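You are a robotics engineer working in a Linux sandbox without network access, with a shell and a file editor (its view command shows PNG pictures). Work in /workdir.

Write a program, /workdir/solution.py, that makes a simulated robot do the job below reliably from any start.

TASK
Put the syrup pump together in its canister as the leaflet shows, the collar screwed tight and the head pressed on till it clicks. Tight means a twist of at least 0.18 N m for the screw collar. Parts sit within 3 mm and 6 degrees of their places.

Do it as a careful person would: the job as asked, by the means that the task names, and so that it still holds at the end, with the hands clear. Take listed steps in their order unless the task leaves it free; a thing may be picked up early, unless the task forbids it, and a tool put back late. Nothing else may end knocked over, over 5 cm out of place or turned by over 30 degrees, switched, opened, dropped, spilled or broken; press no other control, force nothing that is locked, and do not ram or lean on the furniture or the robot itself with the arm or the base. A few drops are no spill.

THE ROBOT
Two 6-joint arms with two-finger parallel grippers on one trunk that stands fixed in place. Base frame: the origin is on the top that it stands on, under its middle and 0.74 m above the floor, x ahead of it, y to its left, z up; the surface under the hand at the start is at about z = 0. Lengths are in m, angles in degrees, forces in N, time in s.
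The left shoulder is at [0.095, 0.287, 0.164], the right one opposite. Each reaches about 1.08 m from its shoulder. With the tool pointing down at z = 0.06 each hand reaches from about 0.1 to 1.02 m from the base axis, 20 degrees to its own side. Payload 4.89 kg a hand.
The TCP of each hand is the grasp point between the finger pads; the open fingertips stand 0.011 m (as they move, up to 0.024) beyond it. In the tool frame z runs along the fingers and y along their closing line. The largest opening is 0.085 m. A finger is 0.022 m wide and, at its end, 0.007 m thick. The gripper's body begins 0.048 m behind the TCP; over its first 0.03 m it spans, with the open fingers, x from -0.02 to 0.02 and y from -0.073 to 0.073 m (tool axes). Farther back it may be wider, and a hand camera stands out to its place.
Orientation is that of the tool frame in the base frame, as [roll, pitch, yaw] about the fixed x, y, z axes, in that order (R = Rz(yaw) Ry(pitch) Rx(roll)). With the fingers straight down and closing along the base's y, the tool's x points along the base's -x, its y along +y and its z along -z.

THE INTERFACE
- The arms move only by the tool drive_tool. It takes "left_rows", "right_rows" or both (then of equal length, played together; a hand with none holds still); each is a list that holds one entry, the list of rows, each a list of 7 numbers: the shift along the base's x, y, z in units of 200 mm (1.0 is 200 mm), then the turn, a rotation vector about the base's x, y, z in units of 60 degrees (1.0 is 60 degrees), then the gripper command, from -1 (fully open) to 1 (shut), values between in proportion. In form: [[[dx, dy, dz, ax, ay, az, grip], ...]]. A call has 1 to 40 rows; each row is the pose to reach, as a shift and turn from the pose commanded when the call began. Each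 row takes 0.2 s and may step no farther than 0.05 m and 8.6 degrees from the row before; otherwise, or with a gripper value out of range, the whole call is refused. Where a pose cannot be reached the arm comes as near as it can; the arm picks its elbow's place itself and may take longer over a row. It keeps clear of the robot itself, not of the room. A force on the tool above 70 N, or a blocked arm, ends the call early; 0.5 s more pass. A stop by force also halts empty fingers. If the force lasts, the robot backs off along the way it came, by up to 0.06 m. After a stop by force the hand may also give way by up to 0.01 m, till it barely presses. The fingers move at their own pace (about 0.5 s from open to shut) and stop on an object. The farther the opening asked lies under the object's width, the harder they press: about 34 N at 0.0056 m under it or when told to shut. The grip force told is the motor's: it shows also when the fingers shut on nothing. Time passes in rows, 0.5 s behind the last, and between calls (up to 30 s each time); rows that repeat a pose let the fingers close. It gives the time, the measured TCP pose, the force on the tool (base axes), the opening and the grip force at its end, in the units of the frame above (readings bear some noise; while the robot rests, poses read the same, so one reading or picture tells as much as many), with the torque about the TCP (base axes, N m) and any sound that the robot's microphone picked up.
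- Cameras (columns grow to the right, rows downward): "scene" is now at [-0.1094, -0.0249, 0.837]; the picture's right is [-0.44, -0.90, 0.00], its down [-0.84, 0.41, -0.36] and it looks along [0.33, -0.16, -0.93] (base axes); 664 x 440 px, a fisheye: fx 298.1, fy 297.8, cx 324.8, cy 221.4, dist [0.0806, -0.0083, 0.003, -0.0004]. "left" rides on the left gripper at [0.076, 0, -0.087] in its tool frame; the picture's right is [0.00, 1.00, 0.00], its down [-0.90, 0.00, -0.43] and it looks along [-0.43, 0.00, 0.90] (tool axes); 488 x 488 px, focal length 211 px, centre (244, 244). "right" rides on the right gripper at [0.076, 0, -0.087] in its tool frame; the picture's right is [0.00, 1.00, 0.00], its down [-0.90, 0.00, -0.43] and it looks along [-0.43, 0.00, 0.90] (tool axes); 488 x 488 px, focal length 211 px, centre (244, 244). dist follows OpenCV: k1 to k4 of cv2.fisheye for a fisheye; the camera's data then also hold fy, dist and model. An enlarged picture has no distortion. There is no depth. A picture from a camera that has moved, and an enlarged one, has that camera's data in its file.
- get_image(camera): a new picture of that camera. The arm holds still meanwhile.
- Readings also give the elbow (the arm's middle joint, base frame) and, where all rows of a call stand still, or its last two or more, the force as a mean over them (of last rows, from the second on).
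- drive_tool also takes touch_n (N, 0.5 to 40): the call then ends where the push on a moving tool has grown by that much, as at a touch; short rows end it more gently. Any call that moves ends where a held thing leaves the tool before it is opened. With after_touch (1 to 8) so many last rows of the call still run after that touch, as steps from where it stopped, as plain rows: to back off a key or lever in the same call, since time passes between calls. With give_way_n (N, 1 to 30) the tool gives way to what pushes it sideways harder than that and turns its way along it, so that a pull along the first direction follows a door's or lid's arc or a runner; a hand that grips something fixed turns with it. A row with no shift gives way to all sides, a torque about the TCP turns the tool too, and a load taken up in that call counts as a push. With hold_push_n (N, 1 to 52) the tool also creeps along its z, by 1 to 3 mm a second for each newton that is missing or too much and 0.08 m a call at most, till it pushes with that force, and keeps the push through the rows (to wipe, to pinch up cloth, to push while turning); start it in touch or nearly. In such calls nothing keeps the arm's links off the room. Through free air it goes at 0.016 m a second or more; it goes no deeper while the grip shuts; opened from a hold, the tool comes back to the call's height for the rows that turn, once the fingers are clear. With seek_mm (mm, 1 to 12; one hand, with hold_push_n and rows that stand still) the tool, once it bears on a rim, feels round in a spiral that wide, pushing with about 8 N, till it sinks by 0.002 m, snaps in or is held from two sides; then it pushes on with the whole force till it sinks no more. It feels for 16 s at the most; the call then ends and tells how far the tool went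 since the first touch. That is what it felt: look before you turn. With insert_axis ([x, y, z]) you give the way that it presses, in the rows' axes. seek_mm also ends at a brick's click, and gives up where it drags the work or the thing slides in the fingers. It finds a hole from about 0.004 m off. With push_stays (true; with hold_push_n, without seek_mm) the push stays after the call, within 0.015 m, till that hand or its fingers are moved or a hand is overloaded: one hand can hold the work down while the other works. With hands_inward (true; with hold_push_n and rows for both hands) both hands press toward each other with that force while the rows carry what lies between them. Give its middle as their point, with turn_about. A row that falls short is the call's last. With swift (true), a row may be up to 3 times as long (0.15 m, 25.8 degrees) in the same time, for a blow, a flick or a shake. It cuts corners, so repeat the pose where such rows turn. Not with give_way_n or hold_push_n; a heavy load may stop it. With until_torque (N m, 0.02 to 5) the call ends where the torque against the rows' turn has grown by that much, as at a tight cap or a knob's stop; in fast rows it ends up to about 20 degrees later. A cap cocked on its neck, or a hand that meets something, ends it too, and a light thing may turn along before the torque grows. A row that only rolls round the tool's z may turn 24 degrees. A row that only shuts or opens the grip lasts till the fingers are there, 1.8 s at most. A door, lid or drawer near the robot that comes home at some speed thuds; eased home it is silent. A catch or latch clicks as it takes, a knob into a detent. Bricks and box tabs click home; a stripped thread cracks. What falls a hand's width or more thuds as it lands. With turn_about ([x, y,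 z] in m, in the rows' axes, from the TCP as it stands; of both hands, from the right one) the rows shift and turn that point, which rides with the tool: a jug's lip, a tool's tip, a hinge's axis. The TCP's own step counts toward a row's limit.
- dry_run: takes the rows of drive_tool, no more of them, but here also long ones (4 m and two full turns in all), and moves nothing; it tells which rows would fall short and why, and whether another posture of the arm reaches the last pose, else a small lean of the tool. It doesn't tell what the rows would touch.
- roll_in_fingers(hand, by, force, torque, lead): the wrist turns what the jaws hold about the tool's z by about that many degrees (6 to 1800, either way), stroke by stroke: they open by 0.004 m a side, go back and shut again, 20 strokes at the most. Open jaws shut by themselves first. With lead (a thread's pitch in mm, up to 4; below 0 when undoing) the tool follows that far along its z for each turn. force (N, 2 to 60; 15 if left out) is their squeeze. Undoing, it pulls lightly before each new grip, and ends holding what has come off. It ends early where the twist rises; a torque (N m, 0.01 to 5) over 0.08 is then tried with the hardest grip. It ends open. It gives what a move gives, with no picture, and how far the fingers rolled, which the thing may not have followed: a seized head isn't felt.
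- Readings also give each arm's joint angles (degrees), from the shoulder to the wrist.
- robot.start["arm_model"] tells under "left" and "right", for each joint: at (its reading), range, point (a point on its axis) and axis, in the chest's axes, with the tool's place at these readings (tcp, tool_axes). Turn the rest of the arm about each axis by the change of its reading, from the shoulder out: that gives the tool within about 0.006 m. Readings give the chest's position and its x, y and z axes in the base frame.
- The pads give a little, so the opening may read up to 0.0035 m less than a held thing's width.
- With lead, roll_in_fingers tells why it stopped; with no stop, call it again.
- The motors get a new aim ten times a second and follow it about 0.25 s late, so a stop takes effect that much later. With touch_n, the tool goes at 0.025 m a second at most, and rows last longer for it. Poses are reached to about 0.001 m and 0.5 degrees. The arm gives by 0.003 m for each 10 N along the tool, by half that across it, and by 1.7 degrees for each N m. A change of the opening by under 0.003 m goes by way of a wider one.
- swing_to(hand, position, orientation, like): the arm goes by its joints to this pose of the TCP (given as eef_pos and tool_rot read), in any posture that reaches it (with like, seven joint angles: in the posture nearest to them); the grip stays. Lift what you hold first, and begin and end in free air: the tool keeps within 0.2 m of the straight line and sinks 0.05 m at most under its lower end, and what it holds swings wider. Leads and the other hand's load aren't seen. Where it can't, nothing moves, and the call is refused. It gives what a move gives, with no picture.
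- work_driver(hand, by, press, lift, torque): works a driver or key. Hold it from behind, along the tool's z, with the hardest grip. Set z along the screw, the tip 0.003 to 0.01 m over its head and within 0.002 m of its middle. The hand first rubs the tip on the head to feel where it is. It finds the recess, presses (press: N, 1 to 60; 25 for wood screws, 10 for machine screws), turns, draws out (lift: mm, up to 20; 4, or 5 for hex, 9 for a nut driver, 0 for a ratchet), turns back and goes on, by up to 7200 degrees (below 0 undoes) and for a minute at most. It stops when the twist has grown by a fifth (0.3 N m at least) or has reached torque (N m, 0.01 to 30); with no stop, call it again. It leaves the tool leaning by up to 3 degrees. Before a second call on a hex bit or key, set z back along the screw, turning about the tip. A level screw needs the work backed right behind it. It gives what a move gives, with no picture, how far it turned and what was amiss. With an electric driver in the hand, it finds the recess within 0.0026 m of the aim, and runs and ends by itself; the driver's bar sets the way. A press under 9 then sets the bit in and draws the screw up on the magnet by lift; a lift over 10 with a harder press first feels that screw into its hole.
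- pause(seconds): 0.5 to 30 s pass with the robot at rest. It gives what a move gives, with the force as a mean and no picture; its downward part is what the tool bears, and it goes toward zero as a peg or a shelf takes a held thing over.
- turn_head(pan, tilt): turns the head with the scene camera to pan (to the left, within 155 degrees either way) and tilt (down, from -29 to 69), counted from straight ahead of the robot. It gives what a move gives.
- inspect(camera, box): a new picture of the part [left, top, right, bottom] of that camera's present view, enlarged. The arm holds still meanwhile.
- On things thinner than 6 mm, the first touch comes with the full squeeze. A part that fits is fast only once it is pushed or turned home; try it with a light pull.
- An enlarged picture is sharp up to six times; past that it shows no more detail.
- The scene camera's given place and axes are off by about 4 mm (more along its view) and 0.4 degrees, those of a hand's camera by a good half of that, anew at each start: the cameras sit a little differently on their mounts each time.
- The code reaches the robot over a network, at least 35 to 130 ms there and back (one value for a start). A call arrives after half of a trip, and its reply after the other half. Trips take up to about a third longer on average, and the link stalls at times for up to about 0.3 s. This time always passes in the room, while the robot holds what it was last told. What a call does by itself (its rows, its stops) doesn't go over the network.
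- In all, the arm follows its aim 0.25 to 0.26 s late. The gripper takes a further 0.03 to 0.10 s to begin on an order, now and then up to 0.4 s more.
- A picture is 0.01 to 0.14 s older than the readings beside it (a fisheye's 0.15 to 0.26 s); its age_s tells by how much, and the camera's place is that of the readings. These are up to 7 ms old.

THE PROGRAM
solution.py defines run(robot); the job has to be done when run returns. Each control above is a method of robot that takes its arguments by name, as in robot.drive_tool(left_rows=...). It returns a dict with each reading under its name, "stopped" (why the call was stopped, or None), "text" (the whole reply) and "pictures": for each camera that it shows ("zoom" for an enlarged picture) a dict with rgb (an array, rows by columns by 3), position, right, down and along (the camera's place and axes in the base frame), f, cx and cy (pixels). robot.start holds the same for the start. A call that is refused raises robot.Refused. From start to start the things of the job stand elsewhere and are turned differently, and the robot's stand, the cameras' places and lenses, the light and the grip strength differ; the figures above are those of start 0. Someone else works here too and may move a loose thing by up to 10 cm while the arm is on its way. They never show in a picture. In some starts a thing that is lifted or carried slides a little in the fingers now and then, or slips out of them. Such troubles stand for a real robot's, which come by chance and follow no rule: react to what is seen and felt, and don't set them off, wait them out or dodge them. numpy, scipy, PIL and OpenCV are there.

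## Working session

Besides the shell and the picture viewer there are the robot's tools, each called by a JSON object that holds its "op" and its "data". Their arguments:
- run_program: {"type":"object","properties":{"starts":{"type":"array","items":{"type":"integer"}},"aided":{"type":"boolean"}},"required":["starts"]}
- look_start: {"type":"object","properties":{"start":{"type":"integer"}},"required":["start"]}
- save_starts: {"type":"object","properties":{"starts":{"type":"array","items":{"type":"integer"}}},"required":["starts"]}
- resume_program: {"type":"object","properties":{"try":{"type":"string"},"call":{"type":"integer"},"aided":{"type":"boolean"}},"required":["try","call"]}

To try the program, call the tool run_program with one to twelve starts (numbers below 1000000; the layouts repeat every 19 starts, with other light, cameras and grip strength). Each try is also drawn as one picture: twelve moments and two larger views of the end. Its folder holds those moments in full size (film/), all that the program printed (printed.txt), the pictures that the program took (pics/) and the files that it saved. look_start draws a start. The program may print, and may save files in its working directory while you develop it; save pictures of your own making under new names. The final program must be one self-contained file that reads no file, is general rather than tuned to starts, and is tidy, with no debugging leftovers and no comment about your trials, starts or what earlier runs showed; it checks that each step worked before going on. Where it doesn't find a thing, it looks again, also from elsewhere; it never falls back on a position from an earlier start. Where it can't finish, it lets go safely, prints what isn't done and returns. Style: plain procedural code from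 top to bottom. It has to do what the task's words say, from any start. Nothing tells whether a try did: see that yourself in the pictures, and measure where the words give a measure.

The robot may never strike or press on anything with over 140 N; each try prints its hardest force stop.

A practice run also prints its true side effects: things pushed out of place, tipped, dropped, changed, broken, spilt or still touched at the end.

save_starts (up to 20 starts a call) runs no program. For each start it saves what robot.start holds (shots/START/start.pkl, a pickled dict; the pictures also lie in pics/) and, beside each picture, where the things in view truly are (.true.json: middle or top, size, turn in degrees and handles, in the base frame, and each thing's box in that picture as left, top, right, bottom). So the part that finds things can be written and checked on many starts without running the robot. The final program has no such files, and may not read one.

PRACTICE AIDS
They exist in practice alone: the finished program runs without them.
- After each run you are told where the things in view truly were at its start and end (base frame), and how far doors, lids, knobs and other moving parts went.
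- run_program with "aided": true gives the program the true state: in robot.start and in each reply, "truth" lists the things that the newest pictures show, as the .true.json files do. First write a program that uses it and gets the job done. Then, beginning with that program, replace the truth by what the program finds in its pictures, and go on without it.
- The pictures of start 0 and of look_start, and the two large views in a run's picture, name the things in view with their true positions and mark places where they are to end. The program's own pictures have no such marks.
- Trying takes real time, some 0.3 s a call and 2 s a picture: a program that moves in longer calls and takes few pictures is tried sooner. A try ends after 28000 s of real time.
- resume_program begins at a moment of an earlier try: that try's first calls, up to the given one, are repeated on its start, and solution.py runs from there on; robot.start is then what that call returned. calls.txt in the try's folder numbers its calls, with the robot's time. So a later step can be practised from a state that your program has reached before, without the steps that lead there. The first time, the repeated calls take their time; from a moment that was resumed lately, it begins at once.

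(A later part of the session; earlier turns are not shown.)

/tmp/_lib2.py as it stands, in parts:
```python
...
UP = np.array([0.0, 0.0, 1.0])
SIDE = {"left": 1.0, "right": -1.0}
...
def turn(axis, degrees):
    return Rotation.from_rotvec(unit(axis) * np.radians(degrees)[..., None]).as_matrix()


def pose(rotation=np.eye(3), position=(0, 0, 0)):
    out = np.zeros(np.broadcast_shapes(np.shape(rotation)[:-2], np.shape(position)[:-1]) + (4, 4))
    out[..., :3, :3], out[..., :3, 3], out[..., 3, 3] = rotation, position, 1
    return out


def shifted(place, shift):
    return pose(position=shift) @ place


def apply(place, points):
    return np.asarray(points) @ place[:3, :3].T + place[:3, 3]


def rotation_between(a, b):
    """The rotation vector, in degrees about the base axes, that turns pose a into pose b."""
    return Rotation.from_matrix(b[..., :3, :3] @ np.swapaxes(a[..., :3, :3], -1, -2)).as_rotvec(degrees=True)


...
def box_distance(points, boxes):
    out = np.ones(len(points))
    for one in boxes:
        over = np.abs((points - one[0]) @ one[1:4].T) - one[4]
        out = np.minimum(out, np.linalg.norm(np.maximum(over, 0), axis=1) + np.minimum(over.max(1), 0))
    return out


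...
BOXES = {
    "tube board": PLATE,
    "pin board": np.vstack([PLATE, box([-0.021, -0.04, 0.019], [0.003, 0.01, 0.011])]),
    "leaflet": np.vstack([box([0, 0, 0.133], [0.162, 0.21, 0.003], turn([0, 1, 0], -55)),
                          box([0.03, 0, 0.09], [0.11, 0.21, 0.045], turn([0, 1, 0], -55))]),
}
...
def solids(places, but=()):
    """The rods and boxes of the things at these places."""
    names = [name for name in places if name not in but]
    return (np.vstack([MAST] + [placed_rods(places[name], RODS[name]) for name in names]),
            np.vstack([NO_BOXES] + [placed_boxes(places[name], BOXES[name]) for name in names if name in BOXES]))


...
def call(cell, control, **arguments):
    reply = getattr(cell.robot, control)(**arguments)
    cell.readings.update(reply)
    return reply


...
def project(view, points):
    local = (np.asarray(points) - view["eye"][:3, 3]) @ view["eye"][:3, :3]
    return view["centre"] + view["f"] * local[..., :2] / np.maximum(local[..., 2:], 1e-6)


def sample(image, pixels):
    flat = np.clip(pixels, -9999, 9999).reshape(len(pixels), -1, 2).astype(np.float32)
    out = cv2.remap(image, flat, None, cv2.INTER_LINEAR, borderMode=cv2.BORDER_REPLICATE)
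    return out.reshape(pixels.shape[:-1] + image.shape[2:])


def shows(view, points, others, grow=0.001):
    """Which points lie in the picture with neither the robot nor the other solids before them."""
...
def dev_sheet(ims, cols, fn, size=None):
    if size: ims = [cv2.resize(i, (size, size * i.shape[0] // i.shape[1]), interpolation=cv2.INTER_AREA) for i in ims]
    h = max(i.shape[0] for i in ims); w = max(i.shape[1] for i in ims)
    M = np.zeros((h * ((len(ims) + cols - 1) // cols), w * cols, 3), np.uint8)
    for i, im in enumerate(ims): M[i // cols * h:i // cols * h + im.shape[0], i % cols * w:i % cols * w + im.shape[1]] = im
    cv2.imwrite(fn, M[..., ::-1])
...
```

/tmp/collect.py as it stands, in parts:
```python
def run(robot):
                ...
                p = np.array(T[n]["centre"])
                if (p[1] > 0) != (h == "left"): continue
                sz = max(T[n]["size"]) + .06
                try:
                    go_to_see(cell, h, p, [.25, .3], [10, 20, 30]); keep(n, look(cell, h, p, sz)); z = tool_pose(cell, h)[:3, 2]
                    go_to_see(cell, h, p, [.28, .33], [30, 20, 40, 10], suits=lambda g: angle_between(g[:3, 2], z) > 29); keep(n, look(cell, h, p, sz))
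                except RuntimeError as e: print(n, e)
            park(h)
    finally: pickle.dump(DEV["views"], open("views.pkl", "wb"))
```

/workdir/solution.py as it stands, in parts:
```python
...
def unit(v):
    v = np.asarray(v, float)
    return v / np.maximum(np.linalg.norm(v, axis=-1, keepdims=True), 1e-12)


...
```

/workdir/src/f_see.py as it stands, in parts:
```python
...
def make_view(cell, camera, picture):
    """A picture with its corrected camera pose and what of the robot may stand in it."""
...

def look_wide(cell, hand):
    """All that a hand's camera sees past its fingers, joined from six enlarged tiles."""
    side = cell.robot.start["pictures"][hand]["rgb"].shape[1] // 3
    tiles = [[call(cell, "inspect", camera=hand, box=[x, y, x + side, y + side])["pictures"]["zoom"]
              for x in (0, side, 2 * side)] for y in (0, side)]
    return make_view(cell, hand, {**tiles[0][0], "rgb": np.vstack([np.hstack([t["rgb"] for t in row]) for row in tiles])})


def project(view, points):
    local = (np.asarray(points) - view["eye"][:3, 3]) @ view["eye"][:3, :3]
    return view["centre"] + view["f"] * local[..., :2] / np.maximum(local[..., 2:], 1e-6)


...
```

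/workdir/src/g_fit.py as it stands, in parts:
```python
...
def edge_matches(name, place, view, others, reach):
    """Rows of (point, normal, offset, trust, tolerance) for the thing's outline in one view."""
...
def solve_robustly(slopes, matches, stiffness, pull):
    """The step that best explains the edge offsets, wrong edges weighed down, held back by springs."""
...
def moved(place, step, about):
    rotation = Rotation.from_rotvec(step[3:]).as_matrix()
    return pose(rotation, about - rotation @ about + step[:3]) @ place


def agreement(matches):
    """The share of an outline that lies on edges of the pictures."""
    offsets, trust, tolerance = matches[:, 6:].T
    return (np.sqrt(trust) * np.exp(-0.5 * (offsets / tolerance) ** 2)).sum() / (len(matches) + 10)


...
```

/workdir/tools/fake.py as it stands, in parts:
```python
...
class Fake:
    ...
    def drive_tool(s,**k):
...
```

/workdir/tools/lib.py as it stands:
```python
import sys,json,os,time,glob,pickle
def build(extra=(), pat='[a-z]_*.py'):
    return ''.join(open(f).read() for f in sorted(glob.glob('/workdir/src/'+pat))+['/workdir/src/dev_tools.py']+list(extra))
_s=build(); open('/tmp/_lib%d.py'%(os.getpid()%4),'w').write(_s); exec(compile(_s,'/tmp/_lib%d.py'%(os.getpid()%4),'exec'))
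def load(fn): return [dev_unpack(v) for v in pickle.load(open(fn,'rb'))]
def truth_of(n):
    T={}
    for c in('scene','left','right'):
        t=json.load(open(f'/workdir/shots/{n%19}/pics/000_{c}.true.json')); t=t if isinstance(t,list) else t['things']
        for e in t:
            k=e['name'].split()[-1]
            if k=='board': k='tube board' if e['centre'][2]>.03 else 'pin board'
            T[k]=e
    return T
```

View /tmp/a.png

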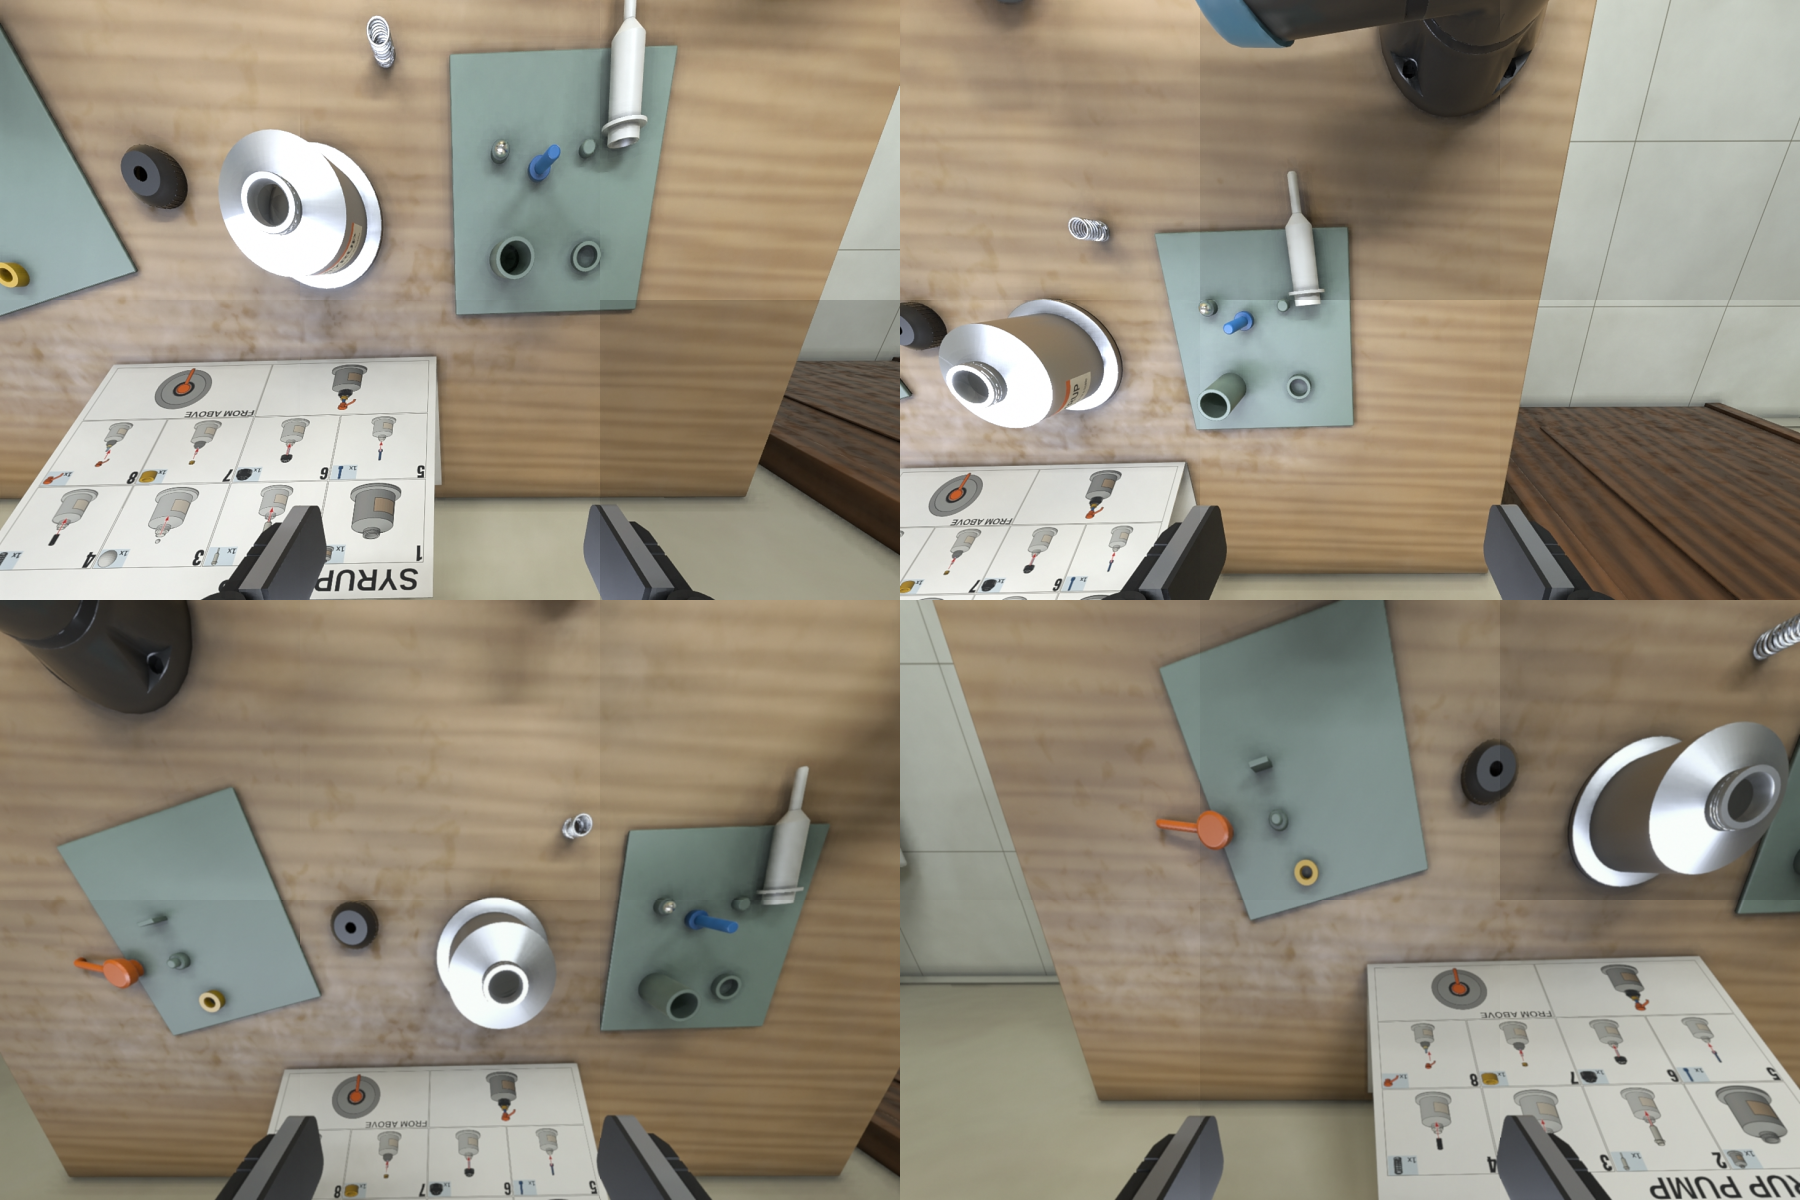

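```bash
cd /workdir
python3 - <<'E'
s=open('/tmp/collect.py').read()
s=s.replace('+ .17','+ .08')
s=s.replace('''    finally: pickle''','''        log = []; rng = np.random.default_rng(1)
        for k in range(40):
            d = unit(rng.normal(size=3)) * [0, .0003, .001, .003, .01, .03][k % 6]; n = [1, 4][k // 6 % 2]
            r = robot.drive_tool(right_rows=[[[*(d * (i + 1) / n / .2), 0, 0, 0, -1] for i in range(n)]]); log.append([*d, n, *r["right_eef_pos"], *r["right_tool_rot"]])
        np.save("moves.npy", log)
    finally: pickle''')
open('/tmp/collect.py','w').write(s)
E
cat src/[a-g]_*.py src/dev_tools.py /tmp/collect.py > solution.py
```

```text
(no output)
```

{"op": "run_program", "data": {"starts": [12,13,14,15,16,17,18], "aided": true}}

```text
start 12: the program ran to its end; ended at 192 s after 136 calls; force stops 0; side effects: none; picture: runs/014_start12/film.png
truly, at the start (base frame, m): syrup canister middle [0.296, -0.026, 0.072], turned 111.0 degrees; pump barrel middle [0.217, 0.155, 0.023], turned 62.0 degrees; steel spring middle [0.428, 0.245, 0.029], turned -47.0 degrees; pump plunger middle [0.422, 0.305, 0.046], turned 170.0 degrees; portion ring middle [0.376, -0.251, 0.015], turned -3.0 degrees; screw collar middle [0.2, -0.277, 0.021], turned -63.0 degrees; pump head middle [0.266, -0.203, 0.017], turned -163.0 degrees; leaflet middle [0.607, -0.059, 0.133], turned -87.0 degrees; parts board middle [0.348, -0.34, 0.017], turned -82.0 degrees; parts board middle [0.325, 0.221, 0.042], turned -94.0 degrees
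truly, at the end (base frame, m): syrup canister middle [0.296, -0.026, 0.072], turned 111.0 degrees; pump barrel middle [0.217, 0.155, 0.023], turned 62.0 degrees; steel spring middle [0.428, 0.245, 0.029], turned -47.0 degrees; pump plunger middle [0.422, 0.305, 0.046], turned 170.0 degrees; portion ring middle [0.376, -0.251, 0.015], turned -3.0 degrees; screw collar middle [0.2, -0.277, 0.021], turned -63.0 degrees; pump head middle [0.266, -0.203, 0.017], turned -163.0 degrees; parts board middle [0.348, -0.34, 0.017], turned -82.0 degrees

start 13: the program ran to its end; ended at 184 s after 132 calls; force stops 0; side effects: none; picture: runs/014_start13/film.png
truly, at the start (base frame, m): syrup canister middle [0.347, -0.041, 0.072], turned 15.0 degrees; pump barrel middle [0.452, 0.269, 0.022], turned 178.0 degrees; steel spring middle [0.41, 0.372, 0.029], turned -155.0 degrees; pump plunger middle [0.279, 0.125, 0.038], turned -166.0 degrees; portion ring middle [0.379, -0.367, 0.015], turned -117.0 degrees; screw collar middle [0.297, -0.196, 0.025], turned 104.0 degrees; pump head middle [0.231, -0.341, 0.023], turned -64.0 degrees; leaflet middle [0.607, -0.018, 0.133], turned -92.0 degrees; parts board middle [0.366, 0.285, 0.042], turned -90.0 degrees; parts board middle [0.338, -0.278, 0.017], turned -87.0 degrees
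truly, at the end (base frame, m): syrup canister middle [0.347, -0.041, 0.072], turned 15.0 degrees; pump barrel middle [0.452, 0.269, 0.022], turned 178.0 degrees; steel spring middle [0.41, 0.372, 0.029], turned -155.0 degrees; pump plunger middle [0.279, 0.125, 0.038], turned -166.0 degrees; portion ring middle [0.379, -0.367, 0.015], turned -117.0 degrees; screw collar middle [0.297, -0.196, 0.025], turned 104.0 degrees; pump head middle [0.231, -0.341, 0.023], turned -64.0 degrees; parts board middle [0.338, -0.278, 0.017], turned -87.0 degrees

start 14: the program ran to its end; ended at 184 s after 133 calls; force stops 0; side effects: none; picture: runs/014_start14/film.png
truly, at the start (base frame, m): syrup canister middle [0.374, -0.066, 0.072], turned 128.0 degrees; pump barrel middle [0.318, 0.275, 0.023], turned -127.0 degrees; steel spring middle [0.208, 0.163, 0.029], turned -59.0 degrees; pump plunger middle [0.23, 0.091, 0.038], turned -82.0 degrees; portion ring middle [0.359, -0.194, 0.007], turned 22.0 degrees; screw collar middle [0.305, -0.29, 0.025], turned 44.0 degrees; pump head middle [0.216, -0.227, 0.015], turned 129.0 degrees; leaflet middle [0.625, -0.061, 0.133], turned -87.0 degrees; parts board middle [0.317, 0.265, 0.042], turned -86.0 degrees; parts board middle [0.303, -0.351, 0.017], turned -107.0 degrees
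truly, at the end (base frame, m): syrup canister middle [0.374, -0.066, 0.072], turned 128.0 degrees; pump barrel middle [0.318, 0.275, 0.023], turned -127.0 degrees; steel spring middle [0.208, 0.163, 0.029], turned -59.0 degrees; pump plunger middle [0.23, 0.091, 0.038], turned -82.0 degrees; portion ring middle [0.359, -0.194, 0.007], turned 22.0 degrees; screw collar middle [0.305, -0.29, 0.025], turned 44.0 degrees; pump head middle [0.216, -0.227, 0.015], turned 129.0 degrees; parts board middle [0.303, -0.351, 0.017], turned -107.0 degrees

start 15: the program ran to its end; ended at 208 s after 136 calls; force stops 0; side effects: none; picture: runs/014_start15/film.png
truly, at the start (base frame, m): syrup canister middle [0.294, -0.075, 0.072], turned -174.0 degrees; pump barrel middle [0.233, 0.303, 0.022], turned -13.0 degrees; steel spring middle [0.301, 0.335, 0.029], turned 28.0 degrees; pump plunger middle [0.227, 0.213, 0.046], turned -61.0 degrees; portion ring middle [0.307, 0.056, 0.007], turned -28.0 degrees; screw collar middle [0.431, -0.342, 0.022], turned 3.0 degrees; pump head middle [0.168, -0.327, 0.013], turned -1.0 degrees; leaflet middle [0.602, -0.026, 0.133], turned -95.0 degrees; parts board middle [0.326, 0.239, 0.042], turned -103.0 degrees; parts board middle [0.299, -0.329, 0.017], turned -93.0 degrees
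truly, at the end (base frame, m): syrup canister middle [0.294, -0.075, 0.072], turned -174.0 degrees; pump barrel middle [0.233, 0.303, 0.022], turned -13.0 degrees; steel spring middle [0.301, 0.335, 0.029], turned 28.0 degrees; pump plunger middle [0.227, 0.213, 0.046], turned -61.0 degrees; portion ring middle [0.307, 0.056, 0.007], turned -28.0 degrees; screw collar middle [0.431, -0.342, 0.022], turned 3.0 degrees; pump head middle [0.168, -0.327, 0.013], turned -1.0 degrees; parts board middle [0.299, -0.329, 0.017], turned -93.0 degrees

start 16: the program ran to its end; ended at 175 s after 121 calls; force stops 0; side effects: none; picture: runs/014_start16/film.png
truly, at the start (base frame, m): syrup canister middle [0.388, -0.126, 0.072], turned 42.0 degrees; pump barrel middle [0.397, 0.237, 0.022], turned -170.0 degrees; steel spring middle [0.261, -0.045, 0.021], turned 57.0 degrees; pump plunger middle [0.331, 0.101, 0.046], turned 25.0 degrees; portion ring middle [0.482, -0.311, 0.007], turned -4.0 degrees; screw collar middle [0.223, -0.289, 0.017], turned 168.0 degrees; leaflet middle [0.618, -0.16, 0.133], turned -92.0 degrees; parts board middle [0.322, 0.148, 0.042], turned -79.0 degrees; parts board middle [0.305, -0.469, 0.017], turned -102.0 degrees
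truly, at the end (base frame, m): syrup canister middle [0.388, -0.126, 0.072], turned 42.0 degrees; pump barrel middle [0.397, 0.237, 0.022], turned -170.0 degrees; steel spring middle [0.261, -0.045, 0.021], turned 57.0 degrees; pump plunger middle [0.331, 0.101, 0.046], turned 25.0 degrees; portion ring middle [0.482, -0.311, 0.007], turned -4.0 degrees; screw collar middle [0.223, -0.289, 0.017], turned 168.0 degrees; pump head middle [0.2, -0.527, 0.023], turned -85.0 degrees; parts board middle [0.305, -0.469, 0.017], turned -102.0 degrees
the left hand finds no place to look from
the left hand finds no place to look from
no truth ball
no truth head
no truth head

start 17: the program ran to its end; ended at 184 s after 131 calls; force stops 0; side effects: none; picture: runs/014_start17/film.png
truly, at the start (base frame, m): syrup canister middle [0.333, -0.05, 0.072], turned -90.0 degrees; pump barrel middle [0.348, 0.069, 0.015], turned 138.0 degrees; valve ball middle [0.312, 0.169, 0.027], turned -83.0 degrees; steel spring middle [0.444, 0.28, 0.029], turned -38.0 degrees; pump plunger middle [0.233, 0.032, 0.038], turned -130.0 degrees; portion ring middle [0.267, -0.198, 0.007], turned -48.0 degrees; screw collar middle [0.459, -0.141, 0.017], turned -169.0 degrees; pump head middle [0.365, -0.494, 0.023], turned -10.0 degrees; leaflet middle [0.614, -0.035, 0.133], turned -92.0 degrees; parts board middle [0.344, 0.233, 0.042], turned -83.0 degrees; parts board middle [0.296, -0.366, 0.017], turned -102.0 degrees
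truly, at the end (base frame, m): syrup canister middle [0.333, -0.05, 0.072], turned -90.0 degrees; pump barrel middle [0.348, 0.069, 0.015], turned 138.0 degrees; valve ball middle [0.312, 0.169, 0.027], turned -83.0 degrees; steel spring middle [0.444, 0.28, 0.029], turned -38.0 degrees; pump plunger middle [0.233, 0.032, 0.038], turned -130.0 degrees; portion ring middle [0.267, -0.198, 0.007], turned -48.0 degrees; screw collar middle [0.459, -0.141, 0.017], turned -169.0 degrees; pump head middle [0.365, -0.494, 0.023], turned -10.0 degrees; parts board middle [0.296, -0.366, 0.017], turned -102.0 degrees
the left hand finds no place to look from

start 18: the program ran to its end; ended at 194 s after 132 calls; force stops 0; side effects: none; picture: runs/014_start18/film.png
truly, at the start (base frame, m): syrup canister middle [0.246, -0.057, 0.072], turned 129.0 degrees; pump barrel middle [0.548, 0.341, 0.015], turned 33.0 degrees; steel spring middle [0.442, 0.027, 0.021], turned -47.0 degrees; pump plunger middle [0.458, 0.183, 0.046], turned -77.0 degrees; portion ring middle [0.207, -0.301, 0.015], turned 89.0 degrees; screw collar middle [0.397, -0.105, 0.017], turned 32.0 degrees; pump head middle [0.34, -0.274, 0.023], turned -164.0 degrees; leaflet middle [0.613, -0.018, 0.133], turned -86.0 degrees; parts board middle [0.322, -0.297, 0.017], turned -84.0 degrees; parts board middle [0.36, 0.238, 0.042], turned -91.0 degrees
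truly, at the end (base frame, m): syrup canister middle [0.246, -0.057, 0.072], turned 129.0 degrees; pump barrel middle [0.548, 0.341, 0.015], turned 33.0 degrees; steel spring middle [0.442, 0.027, 0.021], turned -47.0 degrees; pump plunger middle [0.458, 0.183, 0.046], turned -77.0 degrees; portion ring middle [0.207, -0.301, 0.015], turned 89.0 degrees; screw collar middle [0.397, -0.105, 0.017], turned 32.0 degrees; pump head middle [0.34, -0.274, 0.023], turned -164.0 degrees; parts board middle [0.322, -0.297, 0.017], turned -84.0 degrees
the left hand finds no place to look from
```

```bash
cd /workdir; python3 - <<'E'
import numpy as np
np.set_printoptions(precision=2,suppress=True,linewidth=200)
E=[]
for n in range(12,19):
    L=np.load(f'runs/014_start{n}/moves.npy'); e=(L[:,4:7]-np.cumsum(L[:,:3],0))*1000; e-=e.mean(0); r=np.unwrap(L[:,7:],period=360,axis=0); r-=r.mean(0); E.append(np.c_[e,r])
    if n==12: print(np.c_[L[:,:3]*1000,L[:,3],e,r][:20])
E=np.array(E); print('sd',E.std((0,1)), E.std(1)[:,:3].ravel())
D=np.diff(E,axis=1)
for k in range(6): print(k,D[:,[i for i in range(39) if (i+1)%6==k]].std((0,1)))
for lag in (1,2,3,6,12,24): print(lag,(E[:,lag:]-E[:,:-lag]).std((0,1)))
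E
```

```text
[[  0.     0.     0.     1.    -1.32  -0.24   0.     0.     0.     0.  ]
 [ -0.24   0.16   0.08   1.    -0.48   0.3    0.22   0.     0.     0.  ]
 [ -0.62   0.67   0.42   1.    -0.76   0.13  -0.4    0.     0.     0.  ]
 [  1.42   0.14   2.64   1.    -0.78   0.49  -0.54   0.     0.     0.  ]
 [ -8.23  -1.82  -5.39   1.     0.05   1.31  -0.15  -0.1    0.     0.  ]
 [ 26.91   1.78 -13.14   1.     0.04   1.23  -0.01   0.    -0.1    0.  ]
 [ -0.    -0.     0.     4.     0.14   1.33  -0.11   0.     0.     0.  ]
 [ -0.05   0.23   0.18   4.    -0.01   0.2   -0.29   0.     0.     0.  ]
 [ -0.82  -0.57  -0.05   4.     0.21   0.07  -0.24   0.     0.     0.  ]
 [ -2.43   1.23   1.25   4.    -0.56   0.74   0.01   0.     0.     0.  ]
 [  8.75  -4.59  -1.56   4.    -0.41  -0.37  -0.13   0.     0.     0.  ]
 [ 27.32   8.65   8.87   4.    -0.03  -0.22   0.5    0.    -0.1    0.  ]
 [ -0.    -0.     0.     1.    -0.13  -0.22   0.6    0.     0.     0.  ]
 [  0.02  -0.26  -0.15   1.    -0.15   0.04   0.75   0.     0.     0.  ]
 [ -0.08  -0.99  -0.1    1.    -0.08   1.03   0.85   0.     0.     0.  ]
 [  0.55   0.21  -2.94   1.    -0.23  -0.18   0.19   0.     0.     0.  ]
 [  5.31   7.97   2.87   1.     0.26  -0.15   0.02   0.     0.     0.  ]
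 [-20.34  18.19 -12.47   1.     0.4   -1.84  -0.71   0.     0.1    0.  ]
 [  0.    -0.     0.     4.     0.6   -1.94  -0.51   0.     0.     0.  ]
 [ -0.    -0.29  -0.07   4.    -0.6   -1.25   0.56   0.     0.     0.  ]]
sd [0.51 0.5  0.47 0.04 0.04 0.02] [0.61 0.76 0.45 0.59 0.52 0.44 0.4  0.32 0.42 0.6  0.42 0.56 0.4  0.31 0.33 0.42 0.32 0.33 0.45 0.64 0.68]
0 [0.2  0.19 0.24 0.07 0.08 0.02]
1 [0.46 0.48 0.38 0.01 0.02 0.03]
2 [0.39 0.51 0.55 0.03 0.02 0.  ]
3 [0.55 0.53 0.45 0.04 0.04 0.01]
4 [0.58 0.53 0.5  0.05 0.06 0.02]
5 [0.61 0.59 0.57 0.06 0.11 0.03]
1 [0.49 0.49 0.47 0.05 0.06 0.02]
2 [0.62 0.57 0.56 0.06 0.05 0.02]
3 [0.68 0.64 0.64 0.05 0.06 0.02]
6 [0.71 0.69 0.67 0.05 0.06 0.02]
12 [0.7  0.86 0.7  0.04 0.06 0.03]
24 [0.72 0.61 0.67 0.05 0.06 0.02]
```

```bash
cd /workdir
cat >> tools/lib.py <<'E'
def run_of(n): return f'/workdir/runs/{"013" if n<12 else "014"}_start{n}/views.pkl'
def load_layout(n):
    V=load(run_of(n))
    for v in V[:4]:
        im=v['rgb']; v['rgb']=joined([joined([im[y:y+488,x:x+488] for y in (0,488)],0) for x in (0,488,976)],1)
    return V
E
python3 - <<'E'
s=open('/workdir/src/f_see.py').read()
a=s.index('def look_wide'); b=s.index('def project')
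s=s[:a]+'''def joined(tiles, axis):
    """Tiles put side by side, their exposures matched at the seams."""
    gains = [1.0]
    for a, b in zip(tiles, tiles[1:]):
        gains.append(gains[-1] * np.median((a.take(-1, axis) + 1.0) / (b.take(0, axis) + 1.0)))
    return np.concatenate([tile * np.float32(gain / np.mean(gains)) for tile, gain in zip(tiles, gains)], axis)


def look_wide(cell, hand):
    """All that a hand's camera sees past its fingers, joined from six enlarged pictures."""
    side = cell.robot.start["pictures"][hand]["rgb"].shape[1] // 3
    tiles = [[call(cell, "inspect", camera=hand, box=[x, y, x + side, y + side])["pictures"]["zoom"]
              for y in (0, side)] for x in (0, side, 2 * side)]
    rgb = joined([joined([tile["rgb"] for tile in column], 0) for column in tiles], 1)
    return make_view(cell, hand, {**tiles[0][0], "rgb": rgb})


'''+s[b:]
open('/workdir/src/f_see.py','w').write(s)
import sys; sys.path.insert(0,'/workdir/tools'); from lib import *
ims=[]
for n in (1,3,7,10,11,16):
    V=load_layout(n); ims+=[np.clip(V[k]['rgb'],0,255).astype(np.uint8) for k in (0,2)]
dev_sheet(ims,4,'/tmp/a.png',500)
E
```

```text
(no output)
```

View /tmp/a.png

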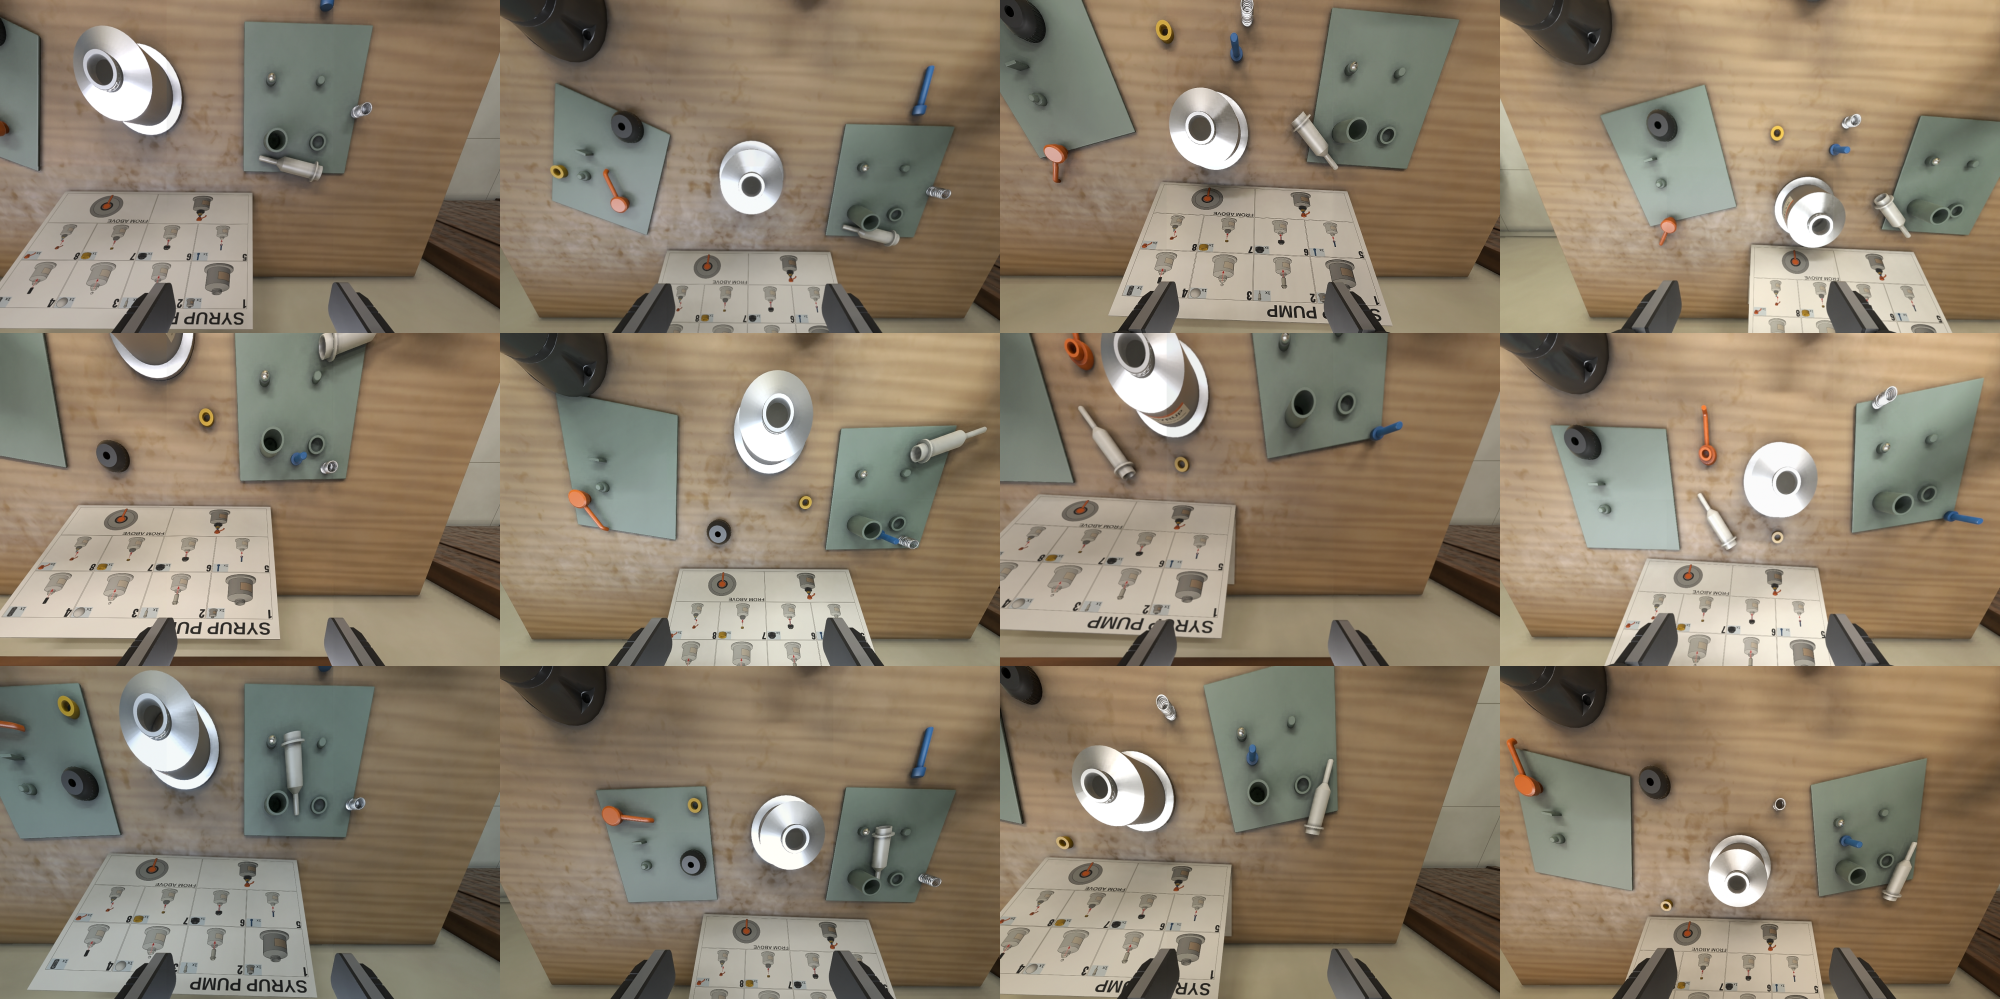

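```bash
cd /workdir; cat >> src/g_fit.py <<'E'


def fit_mount(canister, views):
    """Fit how a camera sits on its mount together with the place of the canister that all the views show."""
    error, stiffness = np.zeros(6), 1 / np.array([0.004] * 3 + [0.006] * 3 + [0.02, 0.02, 0.002]) ** 2
    for reach in (0.012, 0.008, 0.005, 0.003, 0.002, 0.001, 0.001, 0.001):
        slopes, matches = [], []
        for view in views:
            eye = view["given"] @ moved(np.eye(4), error, np.zeros(3))
            found = edge_matches("canister", canister, {**view, "eye": eye}, solids({}), reach)
            normals, levers = found[:, 3:6], np.cross(found[:, :3] - eye[:3, 3], found[:, 3:6])
            slopes.append(np.hstack([-normals @ eye[:3, :3], -levers @ eye[:3, :3], normals]))
            matches.append(found)
        step = solve_robustly(np.vstack(slopes), np.vstack(matches), stiffness, -np.array([*error, 0, 0, canister[2, 3]]))
        error, canister = error + step[:6], shifted(canister, step[6:])
    return moved(np.eye(4), error, np.zeros(3)), canister, [agreement(found) for found in matches]
E
cat > /tmp/t2.py <<'E'
import sys; sys.path.insert(0,'/workdir/tools'); from lib import *
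out={}
for n in range(19):
    V=load_layout(n); T=truth_of(n); out[n]={}
    for h in SIDE:
        W=[v for v in V if v['camera']==h and v['tag']=='cal']; c=T['canister']['centre'] if n!=5 else [.325,.113]
        C=pose(position=[c[0]+.006,c[1]-.006,0]); t0=time.time()
        M,C1,a=fit_mount(C,W); t1=time.time()-t0; out[n][h]=M
        M2,C2,a2=fit_mount(C,W[:4])
        print(n,h[0],M[:3,3]*1000,rotation_between(np.eye(4),M),(C1[:3,3]-[*c[:2],0])*1000,np.array(a),'| 4 views',(M2-M)[:3,3]*1000,round(t1,1))
pickle.dump(out,open('/tmp/mounts.pkl','wb'))
E
python3 /tmp/t2.py
```

```text
0 l [2.84 0.84 4.58] [-0.07 -0.   -0.1 ] [-0.22 -0.22 -0.93] [0.75 0.74 0.71 0.69 0.72 0.74] | 4 views [-0.03 -0.08 -0.09] 0.5
0 r [-3.72 -1.86  2.46] [0.04 0.01 0.05] [ 0.72 -0.53 -1.03] [0.68 0.74 0.73 0.67 0.76] | 4 views [0.04 0.03 0.01] 0.4
1 l [-0.87  0.94  2.97] [-0.1   0.2  -0.01] [-0.31 -0.27 -0.66] [0.76 0.74 0.75 0.7  0.74 0.75] | 4 views [-0.24 -0.08  0.05] 0.6
1 r [ 1.87 -0.3  -1.23] [-0.13 -0.14 -0.08] [ 0.28 -0.82 -0.88] [0.72 0.72 0.73 0.72 0.76 0.69] | 4 views [-0.15  0.24  0.01] 0.5
2 l [ 1.18  1.92 -0.4 ] [-0.13 -0.05  0.01] [ 0.02  0.82 -0.98] [0.77 0.75 0.8  0.77 0.72] | 4 views [0.1  0.05 0.06] 0.5
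2 r [-0.4   0.5   3.46] [ 0.12 -0.08 -0.02] [ 0.48 -0.06 -0.96] [0.71 0.6  0.76 0.76 0.79 0.73] | 4 views [ 0.07 -0.18 -0.06] 0.6
3 l [-0.35  0.48 -3.83] [-0.17  0.11 -0.26] [-0.27  0.11 -0.54] [0.75 0.74 0.82 0.68 0.79 0.75] | 4 views [ 0.28  0.31 -0.07] 0.5
3 r [-1.36  1.26 -3.03] [ 0.06 -0.17 -0.29] [-0.08 -0.5  -0.97] [0.71 0.69 0.73 0.7  0.73 0.72] | 4 views [-0.11 -0.08  0.03] 0.5
4 l [-0.66  0.98 -5.57] [ 0.12 -0.05 -0.14] [-0.56  0.79 -0.81] [0.74 0.74 0.75 0.64 0.55] | 4 views [ 0.05  0.4  -0.07] 0.4
4 r [ 1.54  1.74 -2.46] [ 0.12 -0.07  0.15] [-0.7   0.33 -0.55] [0.58 0.74 0.75 0.71 0.74 0.58] | 4 views [-0.27 -0.48 -0.1 ] 0.6
5 l [ 1.68 -0.73 -1.71] [-0.01  0.03  0.05] [ 3.79 -6.59 -0.24] [0.08 0.09 0.07 0.08 0.12] | 4 views [ 2.02 -1.01 -0.13] 0.4
5 r [-2.15  0.43 -1.1 ] [ 0.22  0.05 -0.16] [-0.56 -0.22 -0.61] [0.7  0.74 0.75 0.68 0.76 0.72] | 4 views [-0.06 -0.18 -0.15] 0.5
6 l [-0.15 -1.96 -1.23] [-0.15 -0.05 -0.11] [ 0.2  -0.58 -0.88] [0.77 0.76 0.72 0.76 0.75 0.74] | 4 views [-0.05  0.15  0.12] 0.5
6 r [ 1.97 -1.72  0.78] [ 0.01 -0.1  -0.21] [ 0.01  0.13 -1.03] [0.66 0.76 0.75 0.73 0.74 0.74] | 4 views [-0.13 -0.09 -0.14] 0.5
7 l [ 0.11 -0.07 -1.82] [ 0.16  0.05 -0.14] [ 0.93  0.71 -0.62] [0.75 0.75 0.73 0.79 0.8 ] | 4 views [-0.25  0.14  0.06] 0.4
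7 r [2.21 0.14 1.56] [ 0.12 -0.06  0.08] [ 0.29  0.7  -0.77] [0.74 0.73 0.8  0.76 0.76 0.76] | 4 views [0.05 0.21 0.32] 0.5
8 l [-3.64 -1.    3.12] [-0.09  0.09 -0.07] [-0.19 -0.41 -1.01] [0.74 0.76 0.7  0.76 0.75] | 4 views [ 0.01 -0.08  0.03] 0.4
8 r [ 2.15 -0.84  1.09] [-0.09  0.24  0.07] [-0.36  0.55 -0.81] [0.72 0.72 0.74 0.7  0.77] | 4 views [ 0.05  0.07 -0.17] 0.4
9 l [-1.33  1.34 -5.38] [0.01 0.04 0.14] [ 0.86 -0.58 -0.69] [0.78 0.71 0.74 0.75] | 4 views [0. 0. 0.] 0.3
9 r [-2.29 -0.42  3.3 ] [ 0.09 -0.07  0.08] [-0.06 -0.16 -1.27] [0.68 0.69 0.69 0.72 0.73] | 4 views [0.15 0.06 0.14] 0.4
10 l [-0.51 -1.58  2.07] [ 0.03 -0.14  0.17] [-0.14  0.63 -0.93] [0.68 0.72 0.75 0.65 0.73 0.69] | 4 views [-0.    0.11  0.04] 0.5
10 r [-0.5   1.44 -0.24] [-0.13 -0.06 -0.15] [-0.56 -0.26 -0.97] [0.7  0.71 0.71 0.69 0.71 0.7 ] | 4 views [0.02 0.15 0.08] 0.5
11 l [-1.34 -0.34  4.75] [ 0.22  0.04 -0.19] [ 0.72 -0.48 -0.93] [0.75 0.76 0.76 0.74 0.77 0.67] | 4 views [-0.12  0.04  0.08] 0.5
11 r [-0.86  0.9   4.13] [ 0.17  0.15 -0.33] [ 0.3   0.4  -0.93] [0.73 0.72 0.76 0.74 0.79 0.75] | 4 views [-0.02 -0.17  0.04] 0.5
12 l [-0.04  0.66 -4.1 ] [ 0.13  0.13 -0.19] [ 0.03 -0.21 -0.71] [0.74 0.73 0.7  0.74 0.65 0.69] | 4 views [-0.05 -0.05 -0.11] 0.5
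12 r [-0.27  0.02 -0.12] [ 0.02 -0.05 -0.01] [-0.64 -0.82 -1.1 ] [0.73 0.73 0.71 0.78 0.65 0.77] | 4 views [-0.05 -0.08 -0.07] 0.5
13 l [ 1.17 -1.62  1.96] [0.11 0.02 0.27] [ 0.39 -1.16 -0.78] [0.56 0.71 0.78 0.63 0.7  0.57] | 4 views [0.17 0.44 0.08] 0.5
13 r [ 1.67  1.7  -3.75] [ 0.17 -0.19 -0.05] [ 0.19 -0.45 -0.89] [0.57 0.73 0.79 0.73 0.68 0.72] | 4 views [0.18 0.42 0.31] 0.5
14 l [-1.1  -0.24  3.17] [-0.09 -0.09 -0.07] [-0.02 -0.35 -0.88] [0.71 0.76 0.72 0.76 0.68 0.74] | 4 views [ 0.29  0.1  -0.06] 0.5
14 r [ 0.46 -1.55 -1.43] [0.12 0.08 0.  ] [ 0.91  0.21 -1.06] [0.66 0.63 0.77 0.7  0.76 0.68] | 4 views [0.8  0.23 0.18] 0.5
15 l [ 2.04  0.28 -3.02] [-0.2   0.11  0.07] [-0.27 -0.3  -0.9 ] [0.75 0.76 0.63 0.71 0.7  0.76] | 4 views [-0.08 -0.02 -0.02] 0.5
15 r [ 0.7  -0.68 -0.18] [ 0.19 -0.14  0.03] [ 0.33 -0.33 -0.66] [0.73 0.75 0.75 0.79 0.7  0.78] | 4 views [-0.14  0.06 -0.02] 0.5
16 l [-1.74  1.13 -1.22] [ 0.2   0.11 -0.04] [ 1.2  -0.32 -0.69] [0.75 0.74 0.77 0.77] | 4 views [0. 0. 0.] 0.3
16 r [-0.68  1.36  2.26] [ 0.   -0.09  0.14] [ 0.8   0.26 -0.96] [0.68 0.72 0.8  0.73 0.78 0.72] | 4 views [-0.1   0.08 -0.1 ] 0.5
17 l [-2.4   0.79  0.83] [-0.05  0.01  0.03] [ 0.82 -0.41 -0.78] [0.77 0.77 0.77 0.75 0.79] | 4 views [ 0.1  -0.04  0.04] 0.4
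17 r [ 0.35 -2.24  0.28] [-0.21  0.07  0.02] [ 0.33  0.06 -0.99] [0.66 0.68 0.73 0.74 0.76 0.73] | 4 views [0.19 0.03 0.09] 0.5
18 l [ 3.39 -0.74  2.79] [ 0.11 -0.01 -0.03] [ 1.03  0.25 -0.99] [0.74 0.45 0.76 0.71 0.6 ] | 4 views [-0.13  0.2  -0.1 ] 0.4
18 r [ 2.34 -0.21  4.57] [ 0.26 -0.39 -0.14] [-0.09  0.04 -1.12] [0.69 0.65 0.72 0.7  0.7  0.67] | 4 views [-0.34 -0.31 -0.27] 0.5
```

```bash
cd /workdir; python3 -c "import matplotlib; print(matplotlib.__version__)"; cat >> tools/lib.py <<'E'
def load_cal(n):
    V=load_layout(n); M=pickle.load(open('/workdir/tools/mounts.pkl','rb'))[n]
    for v in V: v['eye']=v['given']@M[v['camera']]
    return V
def truth_full(n):
    T=truth_of(n); n%=19
    if n==1: T['ring']=dict(centre=[.323,-.512,.015],yaw=0,tilt=0)
    if n==10: T['collar']=dict(centre=[.213,-.423,.025],yaw=0,tilt=0)
    if n==16: T['head']=dict(centre=[.2,-.527,.023],yaw=-85,tilt=0)
    if 'ball' not in T and 'tube board' in T: T['ball']=dict(centre=apply(pose(turn(UP,T['tube board']['yaw']+90),[*T['tube board']['centre'][:2],0]),[-.04,-.06,.027]).tolist(),yaw=0,tilt=0)
    return T
E
cat > /tmp/t3.py <<'E'
import sys; sys.path.insert(0,'/workdir/tools'); from lib import *
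M=pickle.load(open('/tmp/mounts.pkl','rb')); V=load_layout(5); M[5]['left']=fit_mount(pose(position=[.394,.07,0]),[v for v in V if v['camera']=='left' and v['tag']=='cal'])[0]; pickle.dump(M,open('/workdir/tools/mounts.pkl','wb'))
rng=np.random.default_rng(0); S={}
def disc(r0,r1,z,k=12): a=rng.uniform(0,6.28,k); r=rng.uniform(r0,r1,k); return np.c_[r*np.cos(a),r*np.sin(a),rng.uniform(*z,k)]/1000
for n in range(19):
    V=load_cal(n); T=truth_full(n); P={k:pose(turn(UP,t['yaw']+90),[*t['centre'][:2],0]) for k,t in T.items() if k in BOXES or k=='canister'}
    c={k:np.array(t['centre']) for k,t in T.items()}; pts={}
    w=np.c_[rng.uniform(.12,.6,200),rng.uniform(-.55,.45,200),np.zeros(200)]; pts['wood']=w[(cdist(w,list(c.values())).min(1)>.08)&(box_distance(w,solids(P)[1])>.01)] if len(P)==4 else w[:0]
    pts['board']=np.vstack([apply(P[k],np.c_[rng.uniform(-.1,.1,(12,2)),np.full(12,.009)]) for k in P if 'board' in k]); pts['paper']=apply(P['leaflet']@pose(turn([0,1,0],-55),[0,0,.133]),np.c_[rng.uniform(-.14,.14,(20,2)),np.full(20,.004)])
    pts['ring']=c['ring']+disc(9,11,(-5,6)); pts['collar']=c['collar']+disc(9,18,(-10,10)); pts['plunger']=c['plunger']+disc(0,3,(-3,3),8); pts['barrel']=c['barrel']+disc(0,8,(-3,3)); pts['head']=c['head']+turn(UP,T['head']['yaw']+90)[:,0]*.029+disc(0,12,(0,8))
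    pts['spring']=c['spring']+disc(8,10,(-20,20)); pts['canister']=c['canister']*[1,1,0]+disc(25,40,(126,127))
    if 'ball' in c: pts['ball']=c['ball']+disc(0,5,(0,1))
    for v in V[:4]:
        im=cv2.GaussianBlur(v['rgb'],(0,0),1); med=np.median(v['rgb'][::8,::8].reshape(-1,3),0)
        for k,p in pts.items():
            p=p[shows(v,p,solids(P))] if len(p) else p
            if len(p): S.setdefault(k,[]).append(np.c_[sample(im,project(v,p)),np.tile(med,(len(p),1))])
S={k:np.vstack(x) for k,x in S.items()}; pickle.dump(S,open('/tmp/cols.pkl','wb'))
col=dict(wood=(140,90,40),board=(0,170,0),paper=(200,200,120),ring=(255,200,0),collar=(0,0,0),plunger=(0,0,255),barrel=(255,0,255),head=(255,0,0),spring=(0,200,220),canister=(150,150,150),ball=(120,0,160))
ims=[np.full((650,650,3),255,np.uint8) for _ in range(3)]
for k in col:
    L=np.log(S[k]+12)
    for im,(x,y) in zip(ims,[((L[:,0]-L[:,1])*400+250,(L[:,1]-L[:,2])*-300+450),((L[:,0]-L[:,1]-L[:,3]+L[:,4]+.15)*400+250,(L[:,1]-L[:,2]-L[:,4]+L[:,5]+.25)*-300+450),((L[:,0]-L[:,2])*200+250,(L[:,:3].mean(1)-L[:,3:].mean(1))*-230+250)]):
        for a,b in zip(x,y): cv2.circle(im,(int(a),int(b)),1,col[k],-1)
for im in ims[:2]:
    for t in np.arange(-.6,1.6,.2): cv2.putText(im,f'{t:.1f}',(int(t*400+240),645),0,.4,(0,0,0)); cv2.putText(im,f'{t:.1f}',(0,int(454-t*300)),0,.4,(0,0,0))
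for t in np.arange(-2,2,.25): cv2.putText(ims[2],f'{t:.2f}',(int(t*200+238),645),0,.4,(0,0,0)); cv2.putText(ims[2],f'{t:.2f}',(0,int(254-t*230)),0,.4,(0,0,0))
dev_sheet(ims,3,'/tmp/a.png')
E
python3 /tmp/t3.py
```

```text
Traceback (most recent call last):
  File "<string>", line 1, in <module>
    import matplotlib; print(matplotlib.__version__)
    ^^^^^^^^^^^^^^^^^
ModuleNotFoundError: No module named 'matplotlib'
```

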